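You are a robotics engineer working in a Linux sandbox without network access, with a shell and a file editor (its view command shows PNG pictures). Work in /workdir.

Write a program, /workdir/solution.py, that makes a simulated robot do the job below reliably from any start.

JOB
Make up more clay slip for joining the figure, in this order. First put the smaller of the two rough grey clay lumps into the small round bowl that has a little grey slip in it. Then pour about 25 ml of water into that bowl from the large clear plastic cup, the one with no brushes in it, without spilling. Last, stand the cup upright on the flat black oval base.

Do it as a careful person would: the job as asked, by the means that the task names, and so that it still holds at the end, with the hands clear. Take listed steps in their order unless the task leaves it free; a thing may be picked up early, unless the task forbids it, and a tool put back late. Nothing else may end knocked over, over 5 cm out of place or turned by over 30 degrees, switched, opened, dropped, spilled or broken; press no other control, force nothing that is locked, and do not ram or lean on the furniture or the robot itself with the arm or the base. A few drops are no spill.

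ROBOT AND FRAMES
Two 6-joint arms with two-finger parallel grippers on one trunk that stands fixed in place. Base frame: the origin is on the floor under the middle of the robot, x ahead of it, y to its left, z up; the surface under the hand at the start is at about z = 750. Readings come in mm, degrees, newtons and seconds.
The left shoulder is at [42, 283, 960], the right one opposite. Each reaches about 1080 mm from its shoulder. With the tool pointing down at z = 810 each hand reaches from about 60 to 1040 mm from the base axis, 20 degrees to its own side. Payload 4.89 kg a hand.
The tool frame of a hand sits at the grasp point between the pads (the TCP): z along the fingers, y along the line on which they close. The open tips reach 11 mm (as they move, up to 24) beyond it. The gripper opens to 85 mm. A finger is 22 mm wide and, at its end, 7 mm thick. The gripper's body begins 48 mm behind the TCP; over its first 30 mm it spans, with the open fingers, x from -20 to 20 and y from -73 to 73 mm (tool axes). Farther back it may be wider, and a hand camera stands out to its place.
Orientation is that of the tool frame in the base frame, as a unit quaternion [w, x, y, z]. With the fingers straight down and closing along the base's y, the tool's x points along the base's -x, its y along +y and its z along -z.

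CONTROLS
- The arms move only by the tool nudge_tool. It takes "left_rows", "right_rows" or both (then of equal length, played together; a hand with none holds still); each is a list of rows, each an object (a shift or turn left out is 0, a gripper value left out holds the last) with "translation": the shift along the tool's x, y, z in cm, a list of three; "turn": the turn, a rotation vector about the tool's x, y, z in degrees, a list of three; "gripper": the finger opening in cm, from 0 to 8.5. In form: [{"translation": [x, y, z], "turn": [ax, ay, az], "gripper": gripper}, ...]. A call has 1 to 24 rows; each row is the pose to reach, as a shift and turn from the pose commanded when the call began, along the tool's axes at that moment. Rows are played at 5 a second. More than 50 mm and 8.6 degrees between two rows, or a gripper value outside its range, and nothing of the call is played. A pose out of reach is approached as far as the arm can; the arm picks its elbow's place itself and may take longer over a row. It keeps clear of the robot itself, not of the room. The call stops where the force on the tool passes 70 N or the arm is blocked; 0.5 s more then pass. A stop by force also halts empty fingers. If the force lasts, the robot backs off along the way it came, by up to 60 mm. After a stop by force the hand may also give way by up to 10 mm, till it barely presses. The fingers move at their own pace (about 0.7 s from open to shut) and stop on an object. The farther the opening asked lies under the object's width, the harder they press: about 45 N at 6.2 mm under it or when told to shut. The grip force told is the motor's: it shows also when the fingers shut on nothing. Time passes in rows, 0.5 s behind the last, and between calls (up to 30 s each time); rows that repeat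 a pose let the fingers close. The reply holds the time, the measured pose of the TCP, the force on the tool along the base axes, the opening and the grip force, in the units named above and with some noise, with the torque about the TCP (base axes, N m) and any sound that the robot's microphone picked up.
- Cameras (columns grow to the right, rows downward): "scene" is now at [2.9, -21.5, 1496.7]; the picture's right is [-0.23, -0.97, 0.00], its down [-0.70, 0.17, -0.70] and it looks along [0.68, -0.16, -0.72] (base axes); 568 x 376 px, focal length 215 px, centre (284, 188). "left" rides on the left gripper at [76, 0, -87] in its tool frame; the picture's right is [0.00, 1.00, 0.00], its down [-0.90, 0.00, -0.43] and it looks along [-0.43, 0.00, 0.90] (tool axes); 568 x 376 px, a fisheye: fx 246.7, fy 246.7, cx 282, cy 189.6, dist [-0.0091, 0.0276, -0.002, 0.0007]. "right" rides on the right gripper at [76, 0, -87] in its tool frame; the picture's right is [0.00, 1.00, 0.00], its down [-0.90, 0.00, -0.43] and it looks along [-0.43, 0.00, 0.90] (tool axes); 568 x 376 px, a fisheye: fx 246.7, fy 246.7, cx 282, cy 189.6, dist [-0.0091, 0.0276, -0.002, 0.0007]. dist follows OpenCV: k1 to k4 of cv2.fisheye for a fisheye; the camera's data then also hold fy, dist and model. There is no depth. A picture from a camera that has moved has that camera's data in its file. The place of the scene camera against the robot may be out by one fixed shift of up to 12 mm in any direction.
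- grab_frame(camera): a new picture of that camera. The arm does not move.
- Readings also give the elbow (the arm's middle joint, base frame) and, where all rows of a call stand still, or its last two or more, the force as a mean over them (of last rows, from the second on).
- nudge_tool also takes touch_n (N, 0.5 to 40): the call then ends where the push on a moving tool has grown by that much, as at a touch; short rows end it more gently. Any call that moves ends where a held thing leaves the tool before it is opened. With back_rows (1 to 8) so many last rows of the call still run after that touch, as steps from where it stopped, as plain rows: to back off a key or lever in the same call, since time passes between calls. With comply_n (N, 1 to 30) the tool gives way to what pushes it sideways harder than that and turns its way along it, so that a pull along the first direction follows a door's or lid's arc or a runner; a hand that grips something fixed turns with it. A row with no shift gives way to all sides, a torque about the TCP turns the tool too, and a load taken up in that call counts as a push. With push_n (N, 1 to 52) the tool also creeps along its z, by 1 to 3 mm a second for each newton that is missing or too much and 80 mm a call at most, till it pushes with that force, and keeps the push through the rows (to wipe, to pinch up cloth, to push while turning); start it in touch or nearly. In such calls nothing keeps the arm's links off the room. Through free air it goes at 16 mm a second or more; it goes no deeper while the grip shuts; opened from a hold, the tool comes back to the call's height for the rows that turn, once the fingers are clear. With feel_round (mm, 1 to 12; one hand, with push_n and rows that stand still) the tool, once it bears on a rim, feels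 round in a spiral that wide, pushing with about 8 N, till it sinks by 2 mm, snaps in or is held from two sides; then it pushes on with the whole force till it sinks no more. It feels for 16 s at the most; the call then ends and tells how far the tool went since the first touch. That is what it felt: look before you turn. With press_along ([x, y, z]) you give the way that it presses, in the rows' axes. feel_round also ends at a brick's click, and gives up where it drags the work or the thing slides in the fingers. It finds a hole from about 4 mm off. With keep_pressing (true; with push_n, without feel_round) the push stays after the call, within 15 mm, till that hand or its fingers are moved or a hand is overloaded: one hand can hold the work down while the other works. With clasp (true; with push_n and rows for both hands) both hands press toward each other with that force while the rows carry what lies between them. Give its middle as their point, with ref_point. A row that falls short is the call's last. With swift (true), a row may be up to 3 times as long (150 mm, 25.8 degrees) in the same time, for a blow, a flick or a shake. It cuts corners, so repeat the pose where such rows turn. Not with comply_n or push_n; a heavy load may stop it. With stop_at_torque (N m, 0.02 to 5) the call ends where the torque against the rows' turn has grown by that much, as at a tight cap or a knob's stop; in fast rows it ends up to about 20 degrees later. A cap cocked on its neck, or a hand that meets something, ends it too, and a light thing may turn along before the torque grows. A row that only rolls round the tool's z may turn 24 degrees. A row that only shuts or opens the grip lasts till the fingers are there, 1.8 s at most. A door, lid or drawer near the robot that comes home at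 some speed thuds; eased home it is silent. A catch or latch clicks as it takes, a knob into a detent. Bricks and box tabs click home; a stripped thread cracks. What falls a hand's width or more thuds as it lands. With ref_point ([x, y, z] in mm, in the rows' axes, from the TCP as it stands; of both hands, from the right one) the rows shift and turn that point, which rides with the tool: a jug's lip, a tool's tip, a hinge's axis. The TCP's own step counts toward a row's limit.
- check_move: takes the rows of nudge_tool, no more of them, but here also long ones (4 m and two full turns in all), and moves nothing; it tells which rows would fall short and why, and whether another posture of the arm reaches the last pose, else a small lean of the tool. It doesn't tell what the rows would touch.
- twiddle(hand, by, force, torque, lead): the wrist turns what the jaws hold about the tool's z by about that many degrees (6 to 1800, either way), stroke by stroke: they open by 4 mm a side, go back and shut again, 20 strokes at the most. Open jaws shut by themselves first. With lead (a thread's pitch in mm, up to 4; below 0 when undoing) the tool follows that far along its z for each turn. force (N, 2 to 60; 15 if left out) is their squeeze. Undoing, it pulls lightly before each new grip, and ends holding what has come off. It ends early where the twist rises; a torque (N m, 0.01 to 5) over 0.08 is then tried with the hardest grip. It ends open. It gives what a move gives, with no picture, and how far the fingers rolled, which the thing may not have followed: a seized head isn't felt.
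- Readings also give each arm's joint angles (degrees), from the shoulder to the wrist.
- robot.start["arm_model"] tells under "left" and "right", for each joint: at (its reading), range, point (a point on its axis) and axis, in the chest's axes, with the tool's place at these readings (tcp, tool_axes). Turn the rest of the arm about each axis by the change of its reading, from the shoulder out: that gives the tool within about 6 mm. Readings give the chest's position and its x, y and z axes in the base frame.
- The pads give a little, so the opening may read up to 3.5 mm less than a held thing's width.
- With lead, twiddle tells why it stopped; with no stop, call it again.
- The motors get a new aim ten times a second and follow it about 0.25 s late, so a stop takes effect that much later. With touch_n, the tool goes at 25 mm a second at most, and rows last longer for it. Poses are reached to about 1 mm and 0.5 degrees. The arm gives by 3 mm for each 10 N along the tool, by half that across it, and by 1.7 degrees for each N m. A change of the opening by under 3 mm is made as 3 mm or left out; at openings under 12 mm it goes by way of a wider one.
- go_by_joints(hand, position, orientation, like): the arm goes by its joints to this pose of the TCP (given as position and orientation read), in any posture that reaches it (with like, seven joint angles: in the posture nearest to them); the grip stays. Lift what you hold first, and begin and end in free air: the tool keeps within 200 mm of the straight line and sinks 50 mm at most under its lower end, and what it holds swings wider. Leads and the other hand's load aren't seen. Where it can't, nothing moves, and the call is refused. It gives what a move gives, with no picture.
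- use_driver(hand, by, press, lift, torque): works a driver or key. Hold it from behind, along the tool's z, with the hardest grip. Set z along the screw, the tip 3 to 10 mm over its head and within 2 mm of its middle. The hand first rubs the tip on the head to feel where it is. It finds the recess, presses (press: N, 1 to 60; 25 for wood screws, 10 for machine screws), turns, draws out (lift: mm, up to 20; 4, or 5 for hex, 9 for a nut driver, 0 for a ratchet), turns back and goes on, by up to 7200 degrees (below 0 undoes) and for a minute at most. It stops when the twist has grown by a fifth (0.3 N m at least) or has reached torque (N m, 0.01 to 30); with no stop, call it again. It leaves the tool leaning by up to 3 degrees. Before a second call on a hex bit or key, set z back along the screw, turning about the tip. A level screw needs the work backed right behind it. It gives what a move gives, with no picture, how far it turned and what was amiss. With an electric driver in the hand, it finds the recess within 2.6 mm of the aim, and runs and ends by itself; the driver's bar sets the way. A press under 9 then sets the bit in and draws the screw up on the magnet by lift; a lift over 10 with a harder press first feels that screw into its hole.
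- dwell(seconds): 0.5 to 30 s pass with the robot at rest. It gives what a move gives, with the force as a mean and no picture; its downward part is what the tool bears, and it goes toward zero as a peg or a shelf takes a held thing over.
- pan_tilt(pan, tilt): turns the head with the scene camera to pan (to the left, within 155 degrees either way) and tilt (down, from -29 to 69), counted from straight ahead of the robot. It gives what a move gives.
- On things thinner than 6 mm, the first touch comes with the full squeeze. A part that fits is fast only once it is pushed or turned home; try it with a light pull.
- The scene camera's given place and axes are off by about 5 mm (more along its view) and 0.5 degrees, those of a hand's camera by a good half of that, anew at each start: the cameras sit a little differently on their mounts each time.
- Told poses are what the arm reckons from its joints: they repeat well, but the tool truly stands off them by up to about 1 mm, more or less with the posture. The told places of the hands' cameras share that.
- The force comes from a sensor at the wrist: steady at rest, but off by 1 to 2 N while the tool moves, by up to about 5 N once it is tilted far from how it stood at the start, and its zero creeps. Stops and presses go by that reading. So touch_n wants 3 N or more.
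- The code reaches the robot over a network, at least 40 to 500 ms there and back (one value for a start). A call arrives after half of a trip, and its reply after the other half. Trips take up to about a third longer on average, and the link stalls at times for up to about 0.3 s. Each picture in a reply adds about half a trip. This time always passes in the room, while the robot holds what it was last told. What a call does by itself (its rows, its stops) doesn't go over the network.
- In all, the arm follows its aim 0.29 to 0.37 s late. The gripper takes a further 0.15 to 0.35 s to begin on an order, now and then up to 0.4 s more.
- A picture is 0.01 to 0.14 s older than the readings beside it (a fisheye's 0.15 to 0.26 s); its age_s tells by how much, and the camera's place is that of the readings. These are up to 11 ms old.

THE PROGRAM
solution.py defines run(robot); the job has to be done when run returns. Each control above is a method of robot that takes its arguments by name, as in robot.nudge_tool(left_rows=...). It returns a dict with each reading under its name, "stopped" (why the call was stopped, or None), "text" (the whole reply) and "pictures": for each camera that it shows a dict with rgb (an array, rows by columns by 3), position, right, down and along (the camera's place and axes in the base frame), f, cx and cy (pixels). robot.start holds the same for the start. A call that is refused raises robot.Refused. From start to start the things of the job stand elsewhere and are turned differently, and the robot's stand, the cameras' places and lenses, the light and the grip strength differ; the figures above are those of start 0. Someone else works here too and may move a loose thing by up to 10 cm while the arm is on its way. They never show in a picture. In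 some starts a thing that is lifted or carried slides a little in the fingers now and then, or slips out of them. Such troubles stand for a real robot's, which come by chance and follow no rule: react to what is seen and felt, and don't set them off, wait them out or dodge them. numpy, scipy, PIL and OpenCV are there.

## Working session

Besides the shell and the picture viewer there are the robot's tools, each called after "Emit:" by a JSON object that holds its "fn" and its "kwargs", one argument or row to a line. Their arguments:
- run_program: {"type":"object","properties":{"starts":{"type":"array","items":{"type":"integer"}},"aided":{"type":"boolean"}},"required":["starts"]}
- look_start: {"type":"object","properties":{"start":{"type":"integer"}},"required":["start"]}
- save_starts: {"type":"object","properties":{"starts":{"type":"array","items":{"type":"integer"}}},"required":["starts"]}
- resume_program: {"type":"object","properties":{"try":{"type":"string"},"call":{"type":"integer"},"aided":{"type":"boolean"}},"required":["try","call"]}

Start 0 reads:
time: 0.0
left_position: [513.0, 225.8, 1022.6]
left_orientation: [0.001, 0.001, 1.0, -0.001]
left_contact_force: [0.0, 0.0, 0.0]
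left_wrist_torque: [0.0, 0.0, 0.0]
left_gripper_width: 85.3
left_grasp_force: 0.0
left_joint angles: [7.4, 0.1, 0.0, 107.9, 108.1, 89.9, 7.3]
left_elbow: [60.0, 412.9, 1384.9]
right_position: [515.5, -220.5, 1060.5]
right_orientation: [0.0, 0.0, 1.0, 0.001]
right_contact_force: [0.0, 0.0, 0.0]
right_wrist_torque: [0.0, 0.0, 0.0]
right_gripper_width: 85.3
right_grasp_force: 0.1
right_joint angles: [8.0, -0.6, 0.0, 102.8, 102.2, 90.0, 8.0]
right_elbow: [53.8, -414.0, 1385.1]
chest position: [-0.1, -0.1, 959.9]
chest axes: [[1.0, -0.0002, 0.0], [0.0002, 1.0, 0.0], [0.0, 0.0, 1.0]]
head pan, tilt: [-13.6, 45.8]
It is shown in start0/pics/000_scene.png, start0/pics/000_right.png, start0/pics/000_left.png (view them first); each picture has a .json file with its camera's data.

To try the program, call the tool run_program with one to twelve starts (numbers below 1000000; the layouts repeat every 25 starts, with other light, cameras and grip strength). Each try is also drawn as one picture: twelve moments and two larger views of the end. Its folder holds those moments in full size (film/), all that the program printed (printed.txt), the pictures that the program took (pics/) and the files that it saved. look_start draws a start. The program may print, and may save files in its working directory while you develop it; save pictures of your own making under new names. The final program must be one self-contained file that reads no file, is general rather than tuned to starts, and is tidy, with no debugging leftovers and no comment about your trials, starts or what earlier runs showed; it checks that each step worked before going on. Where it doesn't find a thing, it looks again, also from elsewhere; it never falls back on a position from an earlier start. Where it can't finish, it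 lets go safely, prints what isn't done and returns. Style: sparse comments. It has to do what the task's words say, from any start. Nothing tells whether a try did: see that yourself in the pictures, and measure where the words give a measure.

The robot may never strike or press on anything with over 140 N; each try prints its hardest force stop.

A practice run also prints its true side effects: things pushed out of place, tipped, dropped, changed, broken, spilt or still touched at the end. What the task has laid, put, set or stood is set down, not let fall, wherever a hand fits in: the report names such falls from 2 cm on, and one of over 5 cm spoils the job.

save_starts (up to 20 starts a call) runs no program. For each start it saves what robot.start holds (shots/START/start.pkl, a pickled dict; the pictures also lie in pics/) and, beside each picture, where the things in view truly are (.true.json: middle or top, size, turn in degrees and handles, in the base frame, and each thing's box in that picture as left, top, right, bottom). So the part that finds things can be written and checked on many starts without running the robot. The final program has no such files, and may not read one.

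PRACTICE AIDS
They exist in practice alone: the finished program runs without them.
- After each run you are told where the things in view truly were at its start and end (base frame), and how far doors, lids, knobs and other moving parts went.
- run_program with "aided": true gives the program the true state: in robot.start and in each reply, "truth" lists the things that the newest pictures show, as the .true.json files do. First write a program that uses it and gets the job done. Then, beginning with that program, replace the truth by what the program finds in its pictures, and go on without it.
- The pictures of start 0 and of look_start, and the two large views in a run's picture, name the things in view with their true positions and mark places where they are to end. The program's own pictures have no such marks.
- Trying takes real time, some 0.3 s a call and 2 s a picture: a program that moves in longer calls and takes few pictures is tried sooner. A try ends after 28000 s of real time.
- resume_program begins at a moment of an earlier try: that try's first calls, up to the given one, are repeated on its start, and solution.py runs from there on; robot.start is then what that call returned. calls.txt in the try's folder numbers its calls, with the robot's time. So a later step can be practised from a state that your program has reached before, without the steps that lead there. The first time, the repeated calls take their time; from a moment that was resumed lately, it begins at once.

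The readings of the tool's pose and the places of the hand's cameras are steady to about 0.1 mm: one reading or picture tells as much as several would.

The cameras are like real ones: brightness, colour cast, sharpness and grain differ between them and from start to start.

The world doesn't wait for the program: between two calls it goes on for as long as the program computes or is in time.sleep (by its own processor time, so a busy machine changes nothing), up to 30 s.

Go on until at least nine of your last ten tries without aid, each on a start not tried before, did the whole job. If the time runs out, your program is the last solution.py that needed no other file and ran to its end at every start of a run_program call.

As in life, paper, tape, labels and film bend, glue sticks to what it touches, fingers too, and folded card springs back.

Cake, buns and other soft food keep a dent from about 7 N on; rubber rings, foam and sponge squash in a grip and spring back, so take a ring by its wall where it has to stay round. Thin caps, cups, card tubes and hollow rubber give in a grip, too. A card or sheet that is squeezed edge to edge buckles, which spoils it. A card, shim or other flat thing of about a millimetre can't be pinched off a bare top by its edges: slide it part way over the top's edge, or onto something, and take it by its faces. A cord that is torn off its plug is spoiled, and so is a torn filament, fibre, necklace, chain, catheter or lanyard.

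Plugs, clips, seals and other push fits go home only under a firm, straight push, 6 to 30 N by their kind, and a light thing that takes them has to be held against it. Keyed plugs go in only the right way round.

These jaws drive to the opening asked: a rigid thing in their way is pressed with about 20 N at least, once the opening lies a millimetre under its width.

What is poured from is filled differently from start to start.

```bash
cd /workdir; ls -laR . | head -50; cat start0/pics/*.json; nproc; python3 -c "import cv2, scipy, numpy; print(cv2.__version__, scipy.__version__, numpy.__version__)"; pip list 2>/dev/null
```

```text
.:
total 16
drwxr-xr-x  4 agent agent 4096 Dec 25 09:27 .
drwxr-xr-x 22 root  root  4096 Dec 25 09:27 ..
drwxr-xr-x  2 agent agent 4096 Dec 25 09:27 pics
drwxr-xr-x  3 agent agent 4096 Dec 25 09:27 start0

./pics:
total 8
drwxr-xr-x 2 agent agent 4096 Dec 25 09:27 .
drwxr-xr-x 4 agent agent 4096 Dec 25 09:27 ..

./start0:
total 12
drwxr-xr-x 3 agent agent 4096 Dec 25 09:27 .
drwxr-xr-x 4 agent agent 4096 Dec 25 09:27 ..
drwxr-xr-x 2 agent agent 4096 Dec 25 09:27 pics

./start0/pics:
total 1088
drwxr-xr-x 2 agent agent   4096 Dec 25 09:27 .
drwxr-xr-x 3 agent agent   4096 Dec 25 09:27 ..
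-rw-r--r-- 1 agent agent    268 Jan  1  1970 000_left.json
-rw-r--r-- 1 agent agent 329799 Jan  1  1970 000_left.png
-rw-r--r-- 1 agent agent    268 Jan  1  1970 000_right.json
-rw-r--r-- 1 agent agent 364370 Jan  1  1970 000_right.png
-rw-r--r-- 1 agent agent    193 Jan  1  1970 000_scene.json
-rw-r--r-- 1 agent agent 395574 Jan  1  1970 000_scene.png
{"position": [436.0, 226.3, 1108.8], "right": [-0.0, 1.0, -0.0012], "down": [0.9025, 0.0006, 0.4308], "along": [0.4308, -0.0011, -0.9025], "f": 246.7, "cx": 282.0, "cy": 189.6, "fy": 246.7, "dist": [-0.0091, 0.0276, -0.002, 0.0007], "model": "fisheye", "age_s": 0.232}{"position": [438.7, -219.1, 1146.6], "right": [-0.0009, 1.0, 0.0015], "down": [0.903, 0.0002, 0.4297], "along": [0.4297, 0.0018, -0.903], "f": 246.7, "cx": 282.0, "cy": 189.6, "fy": 246.7, "dist": [-0.0091, 0.0276, -0.002, 0.0007], "model": "fisheye", "age_s": 0.199}{"position": [2.9, -21.5, 1496.7], "right": [-0.2348, -0.972, 0.0], "down": [-0.6969, 0.1684, -0.6971], "along": [0.6776, -0.1637, -0.717], "f": 215.3, "cx": 284.0, "cy": 188.0, "age_s": 0.026}2
4.12.0 1.16.1 2.3.5
```

View /workdir/start0/pics/000_scene.png

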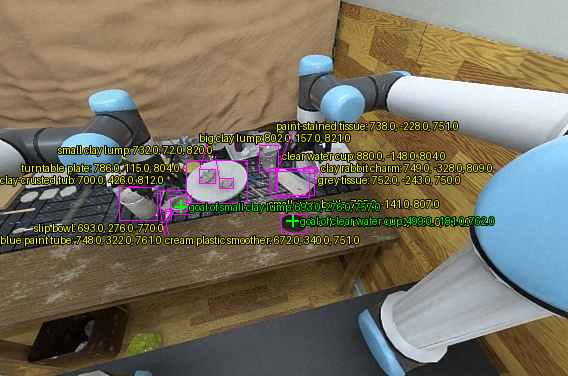

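View /workdir/start0/pics/000_right.png

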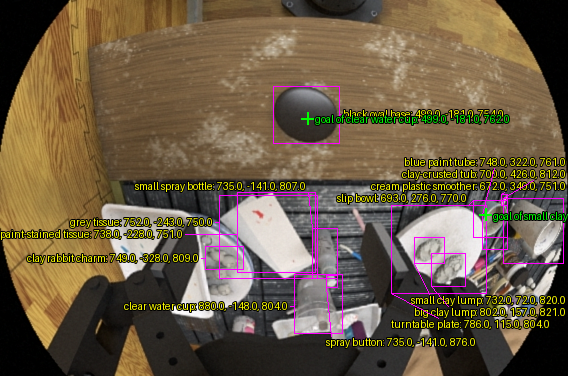

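View /workdir/start0/pics/000_left.png

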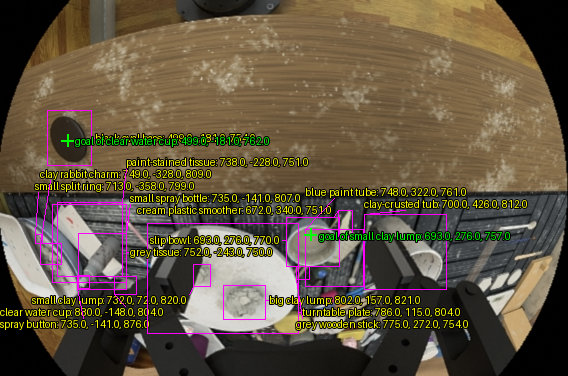

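Emit:
{"fn": "save_starts", "kwargs": {
  "starts": [0,1,2,3,4,5,6,7,8,9,10,11,12]
}}

```text
shots/0: start.pkl, pics/000_scene.true.json, pics/000_right.true.json, pics/000_left.true.json
shots/1: start.pkl, pics/000_scene.true.json, pics/000_right.true.json, pics/000_left.true.json
shots/2: start.pkl, pics/000_scene.true.json, pics/000_right.true.json, pics/000_left.true.json
shots/3: start.pkl, pics/000_scene.true.json, pics/000_right.true.json, pics/000_left.true.json
shots/4: start.pkl, pics/000_scene.true.json, pics/000_right.true.json, pics/000_left.true.json
shots/5: start.pkl, pics/000_scene.true.json, pics/000_right.true.json, pics/000_left.true.json
shots/6: start.pkl, pics/000_scene.true.json, pics/000_right.true.json, pics/000_left.true.json
shots/7: start.pkl, pics/000_scene.true.json, pics/000_right.true.json, pics/000_left.true.json
shots/8: start.pkl, pics/000_scene.true.json, pics/000_right.true.json, pics/000_left.true.json
shots/9: start.pkl, pics/000_scene.true.json, pics/000_right.true.json, pics/000_left.true.json
shots/10: start.pkl, pics/000_scene.true.json, pics/000_right.true.json, pics/000_left.true.json
shots/11: start.pkl, pics/000_scene.true.json, pics/000_right.true.json, pics/000_left.true.json
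shots/12: start.pkl, pics/000_scene.true.json, pics/000_right.true.json, pics/000_left.true.json
```

Emit:
{"fn": "save_starts", "kwargs": {
  "starts": [13,14,15,16,17,18,19,20,21,22,23,24]
}}

```text
shots/13: start.pkl, pics/000_scene.true.json, pics/000_right.true.json, pics/000_left.true.json
shots/14: start.pkl, pics/000_scene.true.json, pics/000_right.true.json, pics/000_left.true.json
shots/15: start.pkl, pics/000_scene.true.json, pics/000_right.true.json, pics/000_left.true.json
shots/16: start.pkl, pics/000_scene.true.json, pics/000_right.true.json, pics/000_left.true.json
shots/17: start.pkl, pics/000_scene.true.json, pics/000_right.true.json, pics/000_left.true.json
shots/18: start.pkl, pics/000_scene.true.json, pics/000_right.true.json, pics/000_left.true.json
shots/19: start.pkl, pics/000_scene.true.json, pics/000_right.true.json, pics/000_left.true.json
shots/20: start.pkl, pics/000_scene.true.json, pics/000_right.true.json, pics/000_left.true.json
shots/21: start.pkl, pics/000_scene.true.json, pics/000_right.true.json, pics/000_left.true.json
shots/22: start.pkl, pics/000_scene.true.json, pics/000_right.true.json, pics/000_left.true.json
shots/23: start.pkl, pics/000_scene.true.json, pics/000_right.true.json, pics/000_left.true.json
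shots/24: start.pkl, pics/000_scene.true.json, pics/000_right.true.json, pics/000_left.true.json
```

```bash
cd /workdir; ls -R shots/0; cat shots/0/pics/000_scene.true.json; python3 -c "
import pickle
d=pickle.load(open('shots/0/start.pkl','rb'))
for k,v in d.items():
    if k=='pictures':
        for c,p in v.items(): print(c,{a:(b if a!='rgb' else b.shape) for a,b in p.items()})
    else: print(k,v)
"; free -g
```

```text
shots/0:
pics
start.pkl

shots/0/pics:
000_left.json
000_left.png
000_left.true.json
000_right.json
000_right.png
000_right.true.json
000_scene.json
000_scene.png
000_scene.true.json
{"time_s": 0.0, "things": [{"name": "small clay lump", "centre": [732.0, 72.0, 820.0], "corners": [[756.0, 70.0, 824.0], [727.0, 103.0, 818.0], [708.0, 70.0, 815.0], [738.0, 45.0, 821.0]], "top_z": 835.0, "box": [219, 178, 233, 188]}, {"name": "slip bowl", "centre": [693.0, 276.0, 770.0], "size": [86.0, 86.0, 41.0], "yaw": -90.0, "tilt": 0, "foot_top_z": [750.0, 791.0], "box": [170, 195, 191, 214]}, {"name": "clear water cup", "centre": [880.0, -148.0, 804.0], "size": [93.0, 91.0, 109.0], "yaw": -142.0, "tilt": 0, "foot_top_z": [750.0, 859.0], "box": [259, 145, 278, 171]}, {"name": "black oval base", "centre": [499.0, -181.0, 754.0], "size": [90.0, 106.0, 9.0], "yaw": -27.0, "tilt": 0, "foot_top_z": [750.0, 759.0], "box": [281, 214, 306, 233]}, {"name": "spray button", "centre": [735.0, -141.0, 876.0], "handles": [[735.0, -141.0, 884.0]], "moves": "slides", "axis": [0.0, 0.0, -1.0], "now": -0.0, "shut_open": [0.0, 6.0]}, {"name": "cream plastic smoother", "centre": [672.0, 340.0, 751.0], "size": [53.0, 18.0, 3.0], "yaw": -6.0, "tilt": 0, "foot_top_z": [750.0, 753.0], "box": [165, 209, 171, 219]}, {"name": "clay-crusted tub", "centre": [700.0, 426.0, 812.0], "size": [109.0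, 109.0, 123.0], "yaw": -50.0, "tilt": 0, "foot_top_z": [750.0, 873.0], "box": [119, 187, 157, 220]}, {"name": "small spray bottle", "centre": [735.0, -141.0, 807.0], "size": [36.0, 36.0, 114.0], "yaw": -90.0, "tilt": 0, "foot_top_z": [750.0, 864.0], "box": [269, 168, 277, 189]}, {"name": "small split ring", "centre": [713.0, -358.0, 799.0], "size": [23.0, 23.0, 2.0], "yaw": -90.0, "tilt": 0, "foot_top_z": [798.0, 800.0]}, {"name": "big clay lump", "centre": [802.0, 157.0, 821.0], "corners": [[846.0, 134.0, 822.0], [791.0, 192.0, 816.0], [761.0, 168.0, 820.0], [810.0, 121.0, 821.0]], "top_z": 839.0, "box": [199, 169, 215, 183]}, {"name": "clay rabbit charm", "centre": [749.0, -328.0, 809.0], "size": [70.0, 37.0, 20.0], "yaw": -118.0, "tilt": 3, "foot_top_z": [797.0, 820.0], "box": [303, 167, 317, 173]}, {"name": "turntable plate", "centre": [786.0, 115.0, 804.0], "handles": [[647.0, 115.0, 804.0]], "moves": "turns", "axis": [0.0, 0.0, 1.0], "pivot": [786.0, 115.0, 750.0], "now": -0.0, "shut_open": [0.0, 360.0], "box": [186, 160, 247, 203]}, {"name": "blue paint tube", "centre": [748.0, 322.0, 761.0], "size": [132.0, 38.0, 28.0], "yaw": -36.0, "tilt": 4, "foot_top_z": [742.0, 779.0], "box": [160, 190, 186, 211]}, {"name": "grey wooden stick", "centre": [775.0, 272.0, 754.0], "size": [62.0, 8.0, 8.0], "yaw": -26.0, "tilt": 1, "foot_top_z": [749.0, 758.0]}, {"name": "paint-stained tissue", "centre": [738.0, -228.0, 751.0], "corners": [[838.0, -220.0, 751.0], [804.0, -152.0, 751.0], [638.0, -237.0, 750.0], [673.0, -305.0, 751.0]], "top_z": 751.0, "own_corners": [[638.0, -237.0, 750.0], [673.0, -305.0, 751.0], [838.0, -220.0, 751.0], [804.0, -152.0, 751.0]], "lies_open": 1.0, "box": [276, 171, 309, 197]}, {"name": "grey tissue", "centre": [752.0, -243.0, 750.0], "corners": [[861.0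, -213.0, 750.0], [806.0, -144.0, 750.0], [643.0, -273.0, 750.0], [697.0, -342.0, 750.0]], "top_z": 750.0, "own_corners": [[643.0, -273.0, 750.0], [697.0, -342.0, 750.0], [861.0, -213.0, 750.0], [806.0, -144.0, 750.0]], "lies_open": 1.0, "box": [276, 168, 314, 195]}]}stopped None
text time: 0.0
left_position: [513.0, 225.8, 1022.6]
left_orientation: [0.001, 0.001, 1.0, -0.001]
left_contact_force: [0.0, 0.0, 0.0]
left_wrist_torque: [0.0, 0.0, 0.0]
left_gripper_width: 85.3
left_grasp_force: 0.0
left_joint angles: [7.4, 0.1, 0.0, 107.9, 108.1, 89.9, 7.3]
left_elbow: [60.0, 412.9, 1384.9]
right_position: [515.5, -220.5, 1060.5]
right_orientation: [0.0, 0.0, 1.0, 0.001]
right_contact_force: [0.0, 0.0, 0.0]
right_wrist_torque: [0.0, 0.0, 0.0]
right_gripper_width: 85.3
right_grasp_force: 0.1
right_joint angles: [8.0, -0.6, 0.0, 102.8, 102.2, 90.0, 8.0]
right_elbow: [53.8, -414.0, 1385.1]
chest position: [-0.1, -0.1, 959.9]
chest axes: [[1.0, -0.0002, 0.0], [0.0002, 1.0, 0.0], [0.0, 0.0, 1.0]]
head pan, tilt: [-13.6, 45.8]
time 0.0
left_position [513.0, 225.8, 1022.6]
left_orientation [0.001, 0.001, 1.0, -0.001]
left_contact_force [0.0, 0.0, 0.0]
left_wrist_torque [0.0, 0.0, 0.0]
left_gripper_width 85.3
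left_grasp_force 0.0
left_joint angles [7.4, 0.1, 0.0, 107.9, 108.1, 89.9, 7.3]
left_elbow [60.0, 412.9, 1384.9]
right_position [515.5, -220.5, 1060.5]
right_orientation [0.0, 0.0, 1.0, 0.001]
right_contact_force [0.0, 0.0, 0.0]
right_wrist_torque [0.0, 0.0, 0.0]
right_gripper_width 85.3
right_grasp_force 0.1
right_joint angles [8.0, -0.6, 0.0, 102.8, 102.2, 90.0, 8.0]
right_elbow [53.8, -414.0, 1385.1]
chest position [-0.1, -0.1, 959.9]
chest axes [[1.0, -0.0002, 0.0], [0.0002, 1.0, 0.0], [0.0, 0.0, 1.0]]
head pan, tilt [-13.6, 45.8]
scene {'position': array([   2.9,  -21.5, 1496.7]), 'right': array([-0.2348, -0.972 ,  0.    ]), 'down': array([-0.6969,  0.1684, -0.6971]), 'along': array([ 0.6776, -0.1637, -0.717 ]), 'f': 215.3, 'cx': 284.0, 'cy': 188.0, 'age_s': 0.026, 'rgb': (376, 568, 3)}
right {'position': array([ 438.7, -219.1, 1146.6]), 'right': array([-9.0e-04,  1.0e+00,  1.5e-03]), 'down': array([9.030e-01, 2.000e-04, 4.297e-01]), 'along': array([ 0.4297,  0.0018, -0.903 ]), 'f': 246.7, 'cx': 282.0, 'cy': 189.6, 'fy': 246.7, 'dist': array([-0.0091,  0.0276, -0.002 ,  0.0007]), 'model': 'fisheye', 'age_s': 0.199, 'rgb': (376, 568, 3)}
left {'position': array([ 436. ,  226.3, 1108.8]), 'right': array([-0.    ,  1.    , -0.0012]), 'down': array([9.025e-01, 6.000e-04, 4.308e-01]), 'along': array([ 0.4308, -0.0011, -0.9025]), 'f': 246.7, 'cx': 282.0, 'cy': 189.6, 'fy': 246.7, 'dist': array([-0.0091,  0.0276, -0.002 ,  0.0007]), 'model': 'fisheye', 'age_s': 0.232, 'rgb': (376, 568, 3)}
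arm_model {'left': {'at': [7.37, 0.08, 0.0, 107.86, 108.07, 89.9, 7.31], 'range': [[-170.0, 170.0], [-95.0, 112.0], [0.0, 0.0], [2.0, 164.0], [-66.0, 273.0], [-170.0, 170.0], [-175.0, 175.0]], 'point': [[60.0, 420.0, 0.0], [42.3, 283.1, 0.0], [42.3, 283.1, 0.0], [59.7, 413.0, 425.0], [429.5, 365.1, 304.3], [413.2, 239.2, 304.3], [512.6, 226.2, 204.5]], 'axis': [[0.0, 0.0, -1.0], [0.1283, 0.9917, 0.0], [0.0, 0.0, 0.0], [0.1283, 0.9917, 0.0], [-0.1283, -0.9917, 0.0], [0.9917, -0.1283, 0.0023], [-0.0021, 0.0019, 1.0]], 'slides': [False, False, False, False, False, False, False], 'tcp': [512.9, 225.9, 62.5], 'tool_axes': [[-1.0, 0.0011, -0.0021], [0.0011, 1.0, -0.0019], [0.0021, -0.0019, -1.0]]}, 'right': {'at': [8.01, -0.61, 0.0, 102.77, 102.21, 89.95, 7.98], 'range': [[-170.0, 170.0], [-95.0, 112.0], [0.0, 0.0], [2.0, 164.0], [-66.0, 273.0], [-170.0, 170.0], [-175.0, 175.0]], 'point': [[60.0, -420.0, 0.0], [40.8, -283.3, 0.0], [40.8, -283.3, 0.0], [54.6, -413.7, 425.0], [434.0, -360.3, 342.4], [416.3, -234.5, 342.4], [515.4, -220.5, 242.5]], 'axis': [[0.0, 0.0, 1.0], [-0.1394, 0.9902, 0.0], [0.0, 0.0, 0.0], [-0.1394, 0.9902, 0.0], [0.1394, -0.9902, 0.0], [-0.9902, -0.1394, -0.0008], [0.0007, 0.0009, -1.0]], 'slides': [False, False, False, False, False, False, False], 'tcp': [515.5, -220.4, 100.4], 'tool_axes': [[-1.0, -0.0005, -0.0007], [-0.0005, 1.0, 0.0009], [0.0007, 0.0009, -1.0]]}}
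               total        used        free      shared  buff/cache   available
Mem:               3           0           3           0           0           3
Swap:              0           0           0
```

```bash
cd /workdir; mkdir -p dev view; cat > dev/tab.py <<'E'
import json,pickle,numpy as np
def things(s):
    T={}
    for c in ['scene','left','right']:
        for t in json.load(open(f'/workdir/shots/{s}/pics/000_{c}.true.json'))['things']:
            T.setdefault(t['name'],t)
    return T
if __name__=='__main__':
  names=set()
  for s in range(25):
    T=things(s); names|=set(T)
    d=pickle.load(open(f'/workdir/shots/{s}/start.pkl','rb'))
    def g(n):
        t=T.get(n)
        if not t: return '-'
        return str([int(x) for x in t['centre']])+str([int(x) for x in t.get('size',[])])+str(t.get('yaw',t.get('top_z','')))
    print(s,'S',g('small clay lump'),'B',g('big clay lump'),'bowl',g('slip bowl'),'cup',g('clear water cup'),'base',g('black oval base'),'spray',g('small spray bottle'),'tt',g('turntable plate'),'tub',g('clay-crusted tub'))
    print('    ',d['left_position'],d['right_position'],d['head pan, tilt'],d['chest position'],d['pictures']['scene']['f'],d['pictures']['left']['f'])
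  print(names)
E
python3 dev/tab.py
python3 -c "
import cv2,numpy as np
for k in range(0,25,6):
  ims=[cv2.resize(cv2.imread(f'shots/{s}/pics/000_scene.png')[90:270,80:400],None,fx=2.5,fy=2.5,interpolation=cv2.INTER_CUBIC) for s in range(k,min(25,k+6))]
  while len(ims)<6: ims.append(ims[0]*0)
  cv2.imwrite(f'view/sc{k}.png',np.vstack([np.hstack(ims[i:i+2]) for i in range(0,6,2)]))
cv2.imwrite('view/a.png',np.vstack([cv2.resize(cv2.imread(f'shots/0/pics/000_{c}.png'),None,fx=2,fy=2,interpolation=cv2.INTER_CUBIC) for c in ['left','right']]))
"
```

```text
0 S [732, 72, 820][]835.0 B [802, 157, 821][]839.0 bowl [693, 276, 770][86, 86, 41]-90.0 cup [880, -148, 804][93, 91, 109]-142.0 base [499, -181, 754][90, 106, 9]-27.0 spray [735, -141, 807][36, 36, 114]-90.0 tt [786, 115, 804][] tub [700, 426, 812][109, 109, 123]-50.0
     [513.0, 225.8, 1022.6] [515.5, -220.5, 1060.5] [-13.6, 45.8] [-0.1, -0.1, 959.9] 215.3 246.7
1 S [632, -28, 820][]835.0 B [702, 57, 821][]839.0 bowl [593, 176, 770][86, 86, 41]-90.0 cup [780, -248, 804][93, 91, 109]-142.0 base [419, -311, 754][90, 106, 9]68.0 spray [635, -241, 807][36, 36, 114]-90.0 tt - tub [600, 326, 812][109, 109, 123]-50.0
     [539.0, 155.0, 1107.9] [617.0, -332.2, 1072.0] [-7.8, 55.2] [0.0, -0.1, 959.9] 250.3 246.7
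2 S [632, 72, 820][]835.0 B [702, 157, 821][]839.0 bowl [593, 277, 770][86, 86, 41]-90.0 cup [780, -148, 804][93, 91, 109]-142.0 base [344, -139, 754][90, 106, 9]43.0 spray [635, -141, 807][36, 36, 114]-90.0 tt [686, 115, 804][] tub [600, 426, 812][109, 109, 123]-50.0
     [608.2, 270.9, 1084.5] [548.8, -111.6, 1124.3] [-8.5, 56.2] [0.1, -0.0, 959.9] 255.3 246.7
3 S [682, 22, 820][]835.0 B - bowl [643, 226, 770][86, 86, 41]-90.0 cup [830, -198, 804][93, 91, 109]-142.0 base [422, -158, 754][90, 106, 9]-69.0 spray [685, -191, 807][36, 36, 114]-90.0 tt - tub [650, 376, 812][109, 109, 123]-50.0
     [555.4, 309.7, 1059.0] [634.6, -241.1, 1072.4] [-10.2, 47.9] [-0.0, 0.0, 960.0] 291.5 246.7
4 S [732, 22, 820][]835.0 B [802, 107, 821][]839.0 bowl [693, 226, 770][86, 86, 41]-90.0 cup [880, -198, 804][93, 91, 109]-142.0 base [398, -224, 754][90, 106, 9]-113.0 spray [735, -191, 807][36, 36, 114]-90.0 tt [786, 65, 804][] tub [700, 376, 812][109, 109, 123]-50.0
     [533.3, 173.9, 1112.0] [495.8, -261.6, 1089.4] [-1.0, 55.7] [0.1, -0.1, 959.8] 255.7 246.7
5 S [732, 72, 820][]835.0 B - bowl [693, 276, 770][86, 86, 41]-90.0 cup [880, -148, 804][93, 91, 109]-142.0 base [435, -21, 754][90, 106, 9]-65.0 spray [735, -141, 807][36, 36, 114]-90.0 tt - tub [700, 426, 812][109, 109, 123]-50.0
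     [599.8, 430.5, 1029.8] [550.1, -109.2, 1076.7] [-0.6, 54.5] [0.2, -0.0, 959.9] 274.0 246.7
6 S [682, 72, 820][]835.0 B - bowl [643, 276, 770][86, 86, 41]-90.0 cup [830, -148, 804][93, 91, 109]-142.0 base [466, 159, 754][90, 106, 9]144.0 spray [685, -141, 807][36, 36, 114]-90.0 tt - tub [650, 426, 812][109, 109, 123]-50.0
     [579.2, 481.4, 1056.8] [549.0, -112.3, 1064.7] [-3.3, 53.7] [0.0, 0.0, 959.9] 270.8 246.7
7 S [632, -28, 820][]835.0 B [702, 57, 821][]839.0 bowl [593, 176, 770][86, 86, 41]-90.0 cup [780, -248, 804][93, 91, 109]-142.0 base [467, -1, 754][90, 106, 9]-165.0 spray [635, -241, 807][36, 36, 114]-90.0 tt [686, 15, 804][] tub [600, 326, 812][109, 109, 123]-50.0
     [540.1, 288.4, 1071.1] [620.0, -176.3, 1036.9] [6.7, 46.0] [0.0, 0.1, 959.8] 246.1 246.7
8 S [632, 72, 820][]835.0 B [702, 157, 821][]839.0 bowl [593, 276, 770][86, 86, 41]-90.0 cup [780, -148, 804][93, 91, 109]-142.0 base [419, -131, 754][90, 106, 9]-95.0 spray [635, -141, 807][36, 36, 114]-90.0 tt - tub [600, 426, 812][109, 109, 123]-50.0
     [510.3, 232.0, 1086.0] [530.4, -182.7, 1026.5] [11.9, 51.8] [-0.1, -0.0, 959.8] 254.4 246.7
9 S [732, 22, 820][]835.0 B - bowl [693, 226, 770][86, 86, 41]-90.0 cup [880, -198, 804][93, 91, 109]-142.0 base [440, 34, 754][90, 106, 9]-124.0 spray - tt - tub [700, 376, 812][109, 109, 123]-50.0
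     [608.2, 412.2, 1042.1] [543.9, -135.4, 1110.5] [-11.7, 49.0] [-0.2, 0.1, 959.9] 274.2 246.7
10 S [682, 22, 820][]835.0 B [752, 107, 821][]839.0 bowl [643, 226, 770][86, 86, 41]-90.0 cup [830, -198, 804][93, 91, 109]-142.0 base [466, -252, 754][90, 106, 9]-100.0 spray [685, -191, 807][36, 36, 114]-90.0 tt - tub [650, 376, 812][109, 109, 123]-50.0
     [589.3, 239.0, 1023.2] [562.6, -283.6, 1034.9] [8.2, 50.2] [0.0, 0.0, 959.9] 268.3 246.7
11 S [498, -891, 820][]835.0 B [608, -880, 821][]839.0 bowl [615, -719, 770][86, 86, 41]-135.0 cup [447, -1151, 804][93, 91, 109]173.0 base [65, -886, 754][90, 106, 9]148.0 spray - tt [567, -898, 804][] tub [725, -618, 812][109, 109, 123]-95.0
     [473.9, -12.7, 1129.4] [473.5, -574.3, 1022.3] [-61.7, 34.7] [0.2, -0.1, 960.0] 256.9 246.7
12 S [682, 72, 820][]835.0 B - bowl [643, 277, 770][86, 86, 41]-90.0 cup [830, -148, 804][93, 91, 109]-142.0 base [457, -104, 754][90, 106, 9]-152.0 spray [685, -141, 807][36, 36, 114]-90.0 tt - tub [650, 426, 812][109, 109, 123]-50.0
     [471.6, 303.3, 1128.4] [524.9, -195.8, 1076.2] [12.1, 45.5] [-0.1, -0.0, 959.9] 294.5 246.7
13 S [682, 22, 820][]835.0 B [752, 107, 821][]839.0 bowl [643, 226, 770][86, 86, 41]-90.0 cup [830, -198, 804][93, 91, 109]-142.0 base [479, -17, 754][90, 106, 9]81.0 spray [685, -191, 807][36, 36, 114]-90.0 tt [736, 65, 804][] tub [650, 376, 812][109, 109, 123]-50.0
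     [512.9, 227.4, 1057.6] [583.8, -133.1, 1091.3] [-6.5, 42.1] [0.0, -0.1, 959.9] 250.0 246.7
14 S [682, 22, 820][]835.0 B - bowl [643, 226, 770][86, 86, 41]-90.0 cup [584, -214, 804][93, 91, 109]17.0 base [455, -37, 754][90, 106, 9]-137.0 spray [685, -191, 807][36, 36, 114]-90.0 tt - tub [650, 376, 812][109, 109, 123]-50.0
     [562.4, 278.0, 1095.4] [616.5, -261.4, 1060.5] [-12.7, 51.3] [0.1, 0.1, 960.0] 238.5 246.7
15 S [682, 72, 820][]835.0 B - bowl [643, 277, 770][86, 86, 41]-90.0 cup [830, -148, 804][93, 91, 109]-142.0 base [441, -166, 754][90, 106, 9]77.0 spray - tt - tub [650, 426, 812][109, 109, 123]-50.0
     [631.8, 416.5, 1022.2] [530.6, -179.2, 1070.0] [-12.2, 55.0] [0.1, 0.1, 960.0] 220.4 246.7
16 S [682, 72, 820][]835.0 B [752, 157, 821][]839.0 bowl [643, 276, 770][86, 86, 41]-90.0 cup [830, -148, 804][93, 91, 109]-142.0 base [535, -87, 754][90, 106, 9]166.0 spray - tt - tub [650, 426, 812][109, 109, 123]-50.0
     [687.1, 343.0, 1032.2] [618.8, -236.5, 1093.3] [19.2, 40.6] [0.1, -0.0, 960.2] 246.9 246.7
17 S [632, 22, 820][]835.0 B [702, 107, 821][]839.0 bowl [593, 227, 770][86, 86, 41]-90.0 cup [780, -198, 804][93, 91, 109]-142.0 base [479, -289, 754][90, 106, 9]-94.0 spray [635, -191, 807][36, 36, 114]-90.0 tt [686, 65, 804][] tub [600, 376, 812][109, 109, 123]-50.0
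     [521.0, 207.0, 1056.4] [528.0, -188.2, 1086.9] [3.0, 45.2] [0.0, -0.1, 959.9] 254.8 246.7
18 S [682, 22, 820][]835.0 B - bowl [643, 226, 770][86, 86, 41]-90.0 cup [830, -198, 804][93, 91, 109]-142.0 base [532, -123, 754][90, 106, 9]-143.0 spray [685, -191, 807][36, 36, 114]-90.0 tt - tub [650, 376, 812][109, 109, 123]-50.0
     [599.0, 340.4, 1052.5] [657.7, -285.7, 1045.7] [5.6, 53.9] [-0.0, 0.1, 960.1] 233.3 246.7
19 S [632, 72, 820][]835.0 B - bowl [593, 276, 770][86, 86, 41]-90.0 cup [780, -148, 804][93, 91, 109]-142.0 base [402, -63, 754][90, 106, 9]-141.0 spray [635, -141, 807][36, 36, 114]-90.0 tt - tub [600, 426, 812][109, 109, 123]-50.0
     [619.2, 436.7, 1053.4] [552.5, -90.5, 1073.3] [11.1, 44.8] [-0.0, -0.0, 959.8] 212.7 246.7
20 S [682, 22, 820][]835.0 B - bowl [643, 226, 770][86, 86, 41]-90.0 cup [830, -198, 804][93, 91, 109]-142.0 base [353, -256, 754][90, 106, 9]91.0 spray [685, -191, 807][36, 36, 114]-90.0 tt - tub [650, 376, 812][109, 109, 123]-50.0
     [616.9, 304.6, 1070.1] [541.1, -275.2, 1081.2] [-10.6, 46.8] [0.1, -0.1, 960.0] 267.5 246.7
21 S [682, 72, 820][]835.0 B [752, 157, 821][]839.0 bowl [643, 276, 770][86, 86, 41]-90.0 cup [830, -148, 804][93, 91, 109]-142.0 base [499, 73, 754][90, 106, 9]-95.0 spray [685, -141, 807][36, 36, 114]-90.0 tt - tub [650, 426, 812][109, 109, 123]-50.0
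     [508.5, 312.0, 1037.2] [548.3, -116.1, 1061.7] [9.3, 37.8] [0.1, -0.1, 960.0] 217.4 246.7
22 S [682, 22, 820][]835.0 B [752, 107, 821][]839.0 bowl [643, 226, 770][86, 86, 41]-90.0 cup [830, -198, 804][93, 91, 109]-142.0 base [422, -274, 754][90, 106, 9]-168.0 spray [685, -191, 807][36, 36, 114]-90.0 tt - tub [650, 376, 812][109, 109, 123]-50.0
     [646.3, 271.3, 1051.2] [625.6, -327.9, 1058.9] [-1.8, 46.3] [0.2, 0.0, 959.8] 245.8 246.7
23 S [732, 22, 820][]835.0 B - bowl [693, 226, 770][86, 86, 41]-90.0 cup [880, -198, 804][93, 91, 109]-142.0 base [460, 13, 754][90, 106, 9]61.0 spray [735, -191, 807][36, 36, 114]-90.0 tt - tub [700, 376, 812][109, 109, 123]-50.0
     [564.3, 380.0, 1047.2] [644.4, -194.6, 1059.1] [13.9, 49.7] [0.0, 0.2, 960.0] 265.0 246.7
24 S [632, 22, 820][]835.0 B - bowl [593, 227, 770][86, 86, 41]-90.0 cup [780, -198, 804][93, 91, 109]-142.0 base [374, 103, 754][90, 106, 9]102.0 spray [635, -191, 807][36, 36, 114]-90.0 tt - tub [600, 376, 812][109, 109, 123]-50.0
     [542.0, 330.4, 1065.3] [545.6, -126.5, 1109.8] [6.2, 52.8] [-0.0, 0.0, 960.0] 271.8 246.7
{'blue paint tube', 'white drying plate', 'white pen', 'turntable plate', 'yellow paint pot', 'paint-stained tissue', 'grey wooden stick', 'big clay lump', 'black oval base', 'clay-crusted tub', 'white glue bottle', 'clay bear charm', 'clay rabbit charm', 'white turntable', 'clear water cup', 'small split ring', 'small clay lump', 'gesso jar', 'clay cat charm', 'cream plastic smoother', 'lid', 'pink-tipped stick', 'small spray bottle', 'rhinestone sticker sheet', 'blue hook tool', 'blue ball tool', 'paint-stained foam tray', 'pink smoothing stick', 'spray button', 'grey tissue', 'slip bowl'}
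```

View /workdir/view/sc0.png

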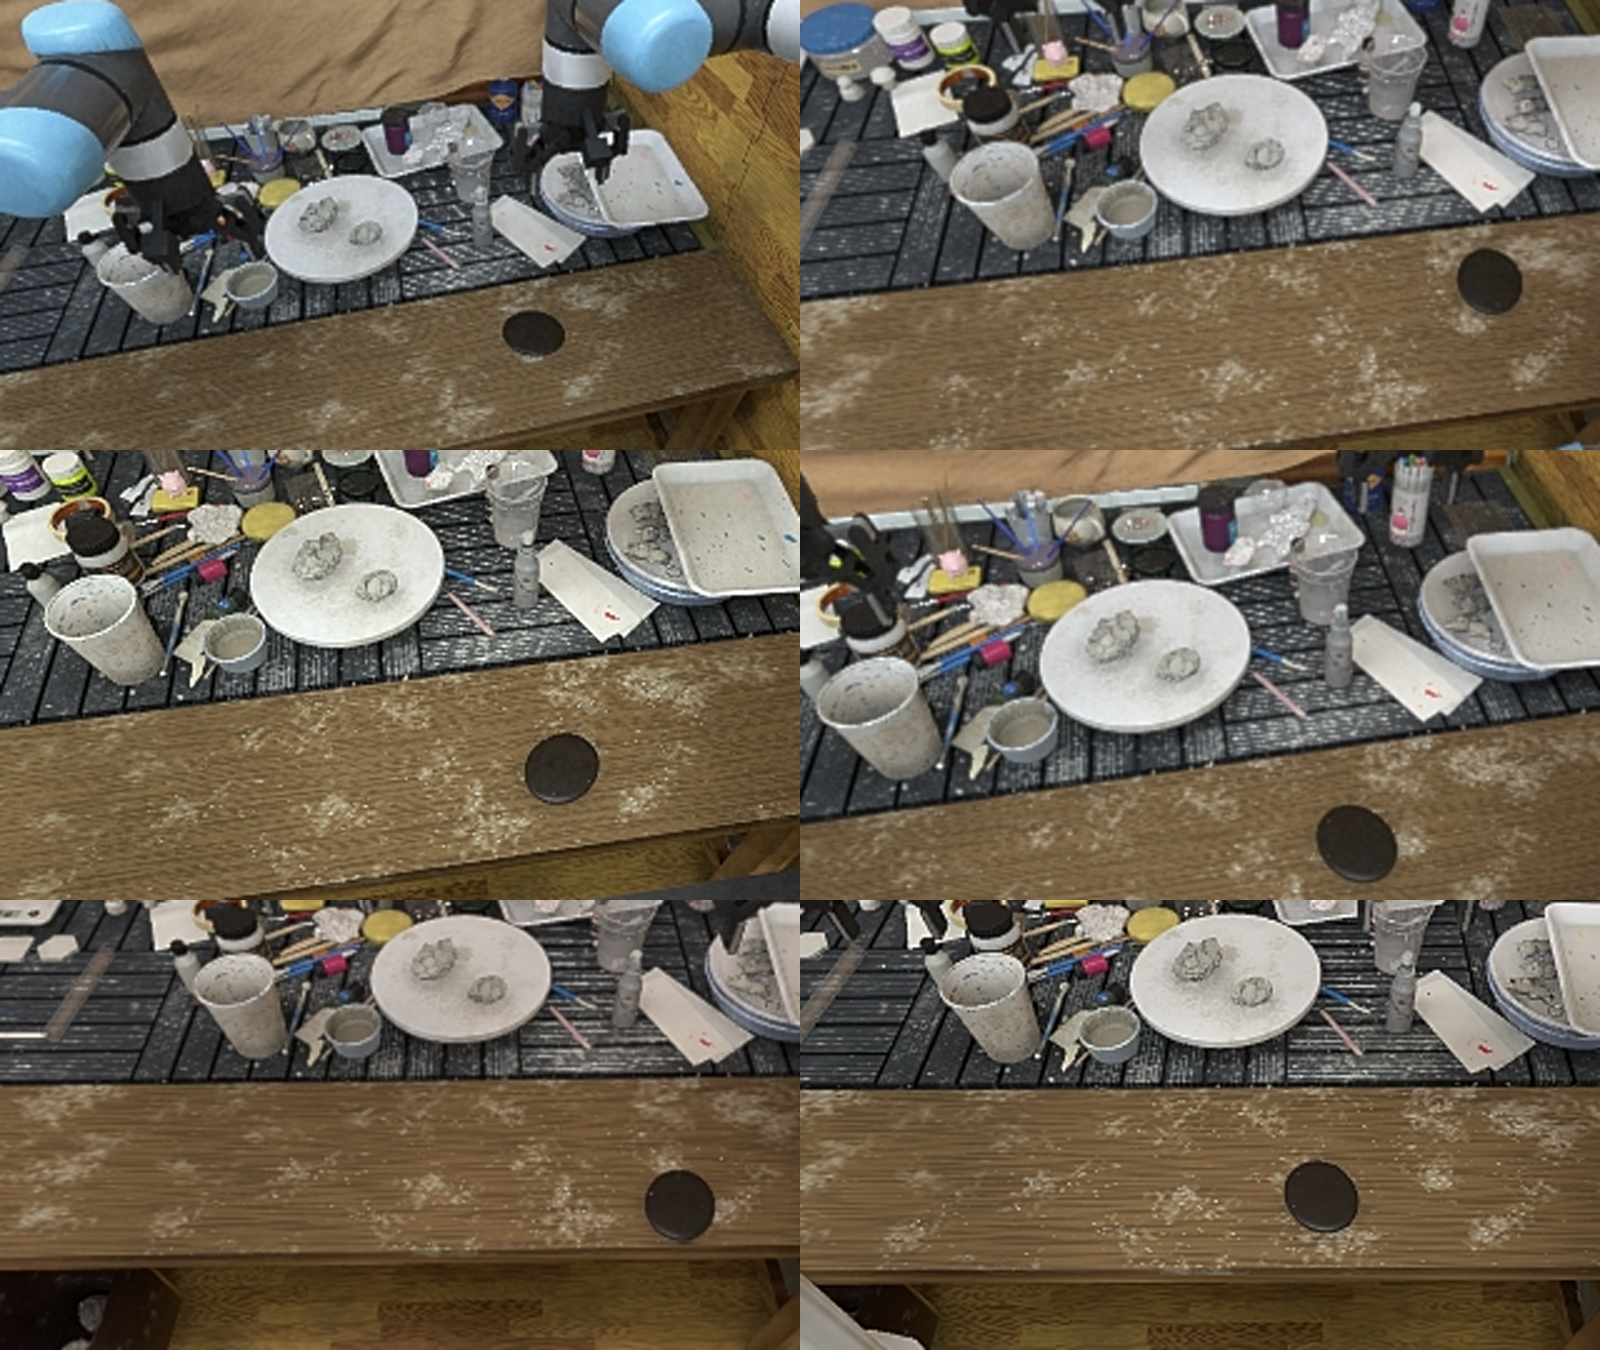

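View /workdir/view/a.png

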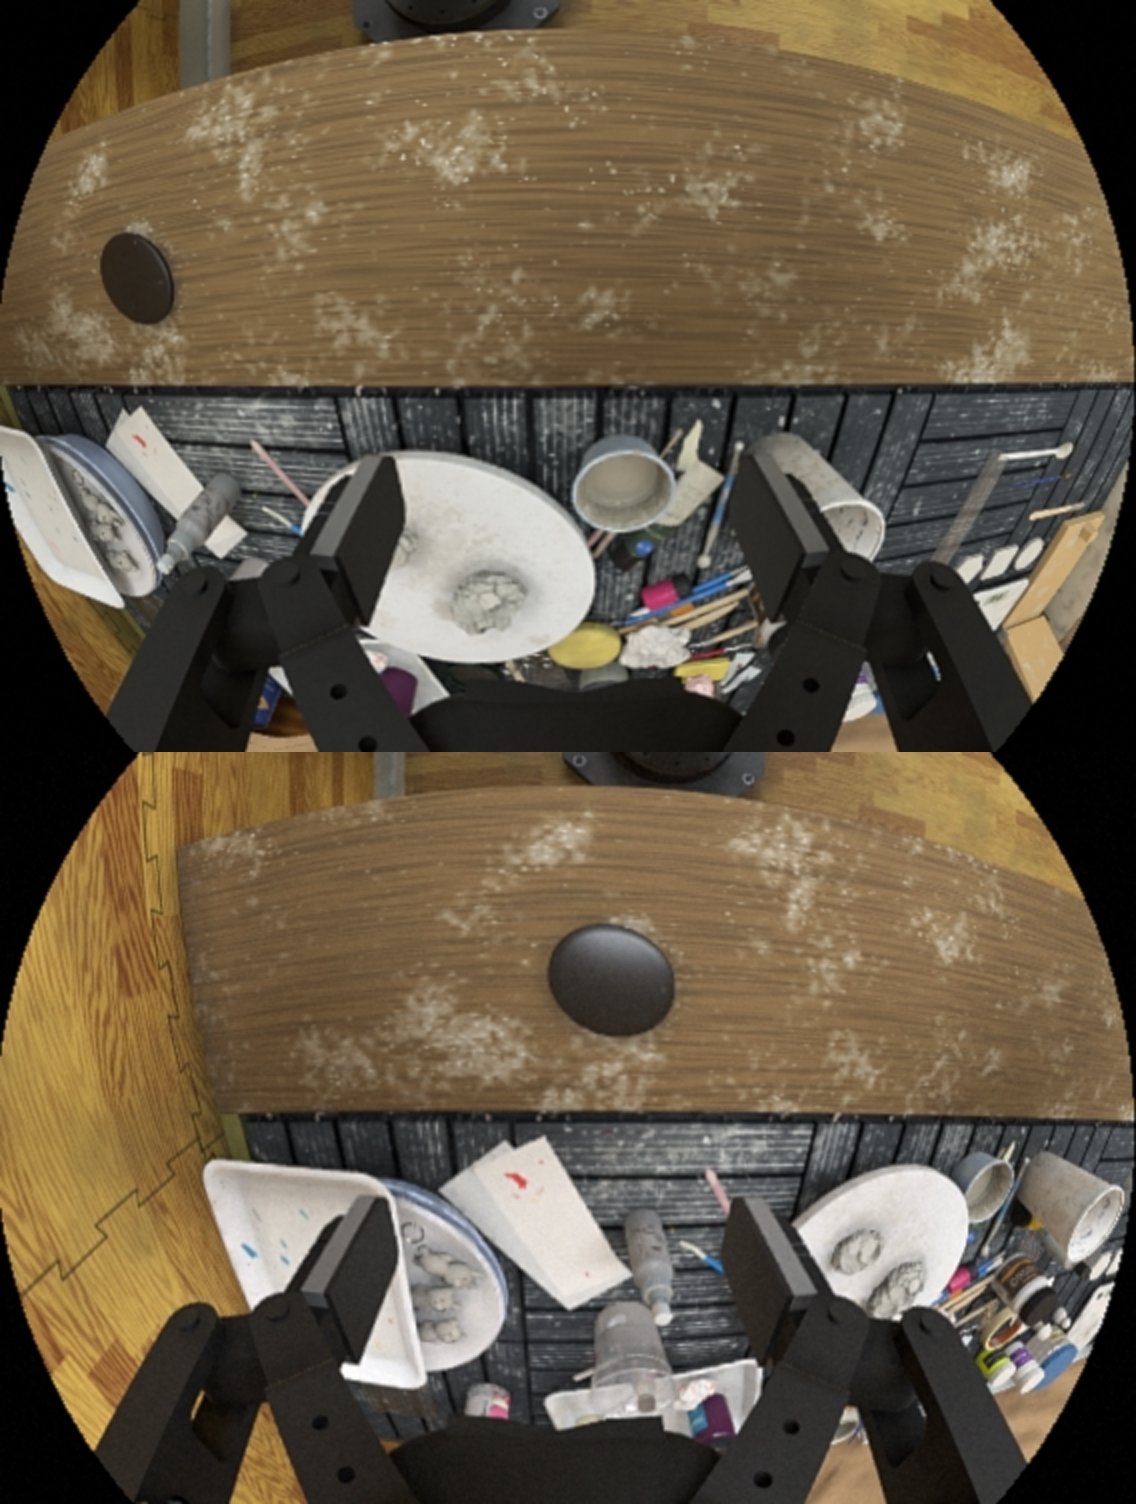

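```bash
cd /workdir; python3 -c "
import cv2,numpy as np
rows=[]
for s in [11,14]:
  rows.append(np.hstack([cv2.imread(f'shots/{s}/pics/000_{c}.png') for c in ['scene','left','right']]))
cv2.imwrite('view/a.png',np.vstack(rows))
"
python3 - <<'E'
import sys; sys.path.insert(0,'/workdir/dev')
from tab import *
import numpy as np
# everything in start-0's frame
A={}
for s in range(25):
    if s==11: continue
    T=things(s); off=np.array(T['slip bowl']['centre'])-[693,276,770]
    for n,t in T.items():
        if n not in A: A[n]=(np.array(t['centre'])-off,t.get('size'),t.get('yaw'),t.get('foot_top_z',t.get('top_z')))
for n,v in A.items(): print(n,v)
import pickle
print(pickle.load(open('/workdir/shots/11/start.pkl','rb'))['text'])
for n,t in things(11).items(): print(n,t['centre'],t.get('size'))
E
```

```text
small clay lump (array([732.,  72., 820.]), None, None, 835.0)
slip bowl (array([693., 276., 770.]), [86.0, 86.0, 41.0], -90.0, [750.0, 791.0])
clear water cup (array([ 880., -148.,  804.]), [93.0, 91.0, 109.0], -142.0, [750.0, 859.0])
black oval base (array([ 499., -181.,  754.]), [90.0, 106.0, 9.0], -27.0, [750.0, 759.0])
spray button (array([ 735., -141.,  876.]), None, None, None)
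cream plastic smoother (array([672., 340., 751.]), [53.0, 18.0, 3.0], -6.0, [750.0, 753.0])
clay-crusted tub (array([700., 426., 812.]), [109.0, 109.0, 123.0], -50.0, [750.0, 873.0])
small spray bottle (array([ 735., -141.,  807.]), [36.0, 36.0, 114.0], -90.0, [750.0, 864.0])
small split ring (array([ 713., -358.,  799.]), [23.0, 23.0, 2.0], -90.0, [798.0, 800.0])
big clay lump (array([802., 157., 821.]), None, None, 839.0)
clay rabbit charm (array([ 749., -328.,  809.]), [70.0, 37.0, 20.0], -118.0, [797.0, 820.0])
turntable plate (array([786., 115., 804.]), None, None, None)
blue paint tube (array([748., 322., 761.]), [132.0, 38.0, 28.0], -36.0, [742.0, 779.0])
grey wooden stick (array([775., 272., 754.]), [62.0, 8.0, 8.0], -26.0, [749.0, 758.0])
paint-stained tissue (array([ 738., -228.,  751.]), None, None, 751.0)
grey tissue (array([ 752., -243.,  750.]), None, None, 750.0)
clay cat charm (array([ 790., -354.,  809.]), [67.0, 37.0, 21.0], -85.0, [798.0, 819.0])
clay bear charm (array([ 842., -355.,  808.]), [63.0, 37.0, 20.0], -77.0, [798.0, 818.0])
white drying plate (array([ 794., -407.,  802.]), [253.0, 249.0, 15.0], -90.0, [794.0, 809.0])
paint-stained foam tray (array([ 772., -462.,  821.]), [200.0, 290.0, 24.0], -94.0, [809.0, 833.0])
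pink-tipped stick (array([766., 262., 754.]), [55.0, 7.0, 7.0], -31.0, [749.0, 758.0])
blue ball tool (array([746., 378., 756.]), [156.0, 15.0, 13.0], 176.0, [749.0, 763.0])
lid (array([757., 413., 764.]), [29.0, 29.0, 15.0], -16.0, [747.0, 781.0])
yellow paint pot (array([762., 436., 764.]), [28.0, 28.0, 53.0], -16.0, [747.0, 781.0])
white glue bottle (array([821., 553., 794.]), [35.0, 35.0, 86.0], -90.0, [751.0, 837.0])
pink smoothing stick (array([719., -55., 752.]), [108.0, 9.0, 4.0], -149.0, [750.0, 754.0])
blue hook tool (array([791., -56., 754.]), [109.0, 9.0, 8.0], -127.0, [750.0, 758.0])
rhinestone sticker sheet (array([825., 516., 750.]), [82.0, 88.0, 1.0], -90.0, [750.0, 751.0])
gesso jar (array([875., 477., 796.]), [73.0, 73.0, 90.0], -50.0, [749.0, 842.0])
white pen (array([ 570., -133.,  754.]), [128.0, 9.0, 9.0], 108.0, [749.0, 759.0])
time: 0.0
left_position: [473.9, -12.7, 1129.4]
left_orientation: [0.0, 0.0, 1.0, -0.001]
left_contact_force: [0.0, 0.0, 0.0]
left_wrist_torque: [0.0, 0.0, 0.0]
left_gripper_width: 85.2
left_grasp_force: 0.1
left_joint angles: [33.3, 12.4, 0.0, 78.1, 90.6, 89.9, 33.3]
left_elbow: [132.9, 364.2, 1374.9]
right_position: [473.5, -574.3, 1022.3]
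right_orientation: [0.0, -0.001, 1.0, 0.0]
right_contact_force: [0.0, 0.0, 0.0]
right_wrist_torque: [0.0, 0.0, 0.0]
right_gripper_width: 85.2
right_grasp_force: 0.0
right_joint angles: [-38.2, -7.3, 0.0, 114.7, 107.4, 90.0, -38.3]
right_elbow: [22.0, -381.0, 1382.1]
chest position: [0.2, -0.1, 960.0]
chest axes: [[1.0, 0.0002, 0.0], [-0.0002, 1.0, 0.0], [0.0, 0.0, 1.0]]
head pan, tilt: [-61.7, 34.7]
small clay lump [498.0, -891.0, 820.0] None
slip bowl [615.0, -719.0, 770.0] [86.0, 86.0, 41.0]
clear water cup [447.0, -1151.0, 804.0] [93.0, 91.0, 109.0]
black oval base [65.0, -886.0, 754.0] [90.0, 106.0, 9.0]
cream plastic smoother [645.0, -659.0, 751.0] [53.0, 18.0, 3.0]
clay-crusted tub [725.0, -618.0, 812.0] [109.0, 109.0, 123.0]
blue paint tube [686.0, -725.0, 761.0] [132.0, 38.0, 28.0]
big clay lump [608.0, -880.0, 821.0] None
blue ball tool [725.0, -684.0, 756.0] [156.0, 15.0, 13.0]
turntable plate [567.0, -898.0, 804.0] None
yellow paint pot [777.0, -655.0, 764.0] [28.0, 28.0, 53.0]
white turntable [567.0, -898.0, 772.0] [179.0, 179.0, 44.0]
```

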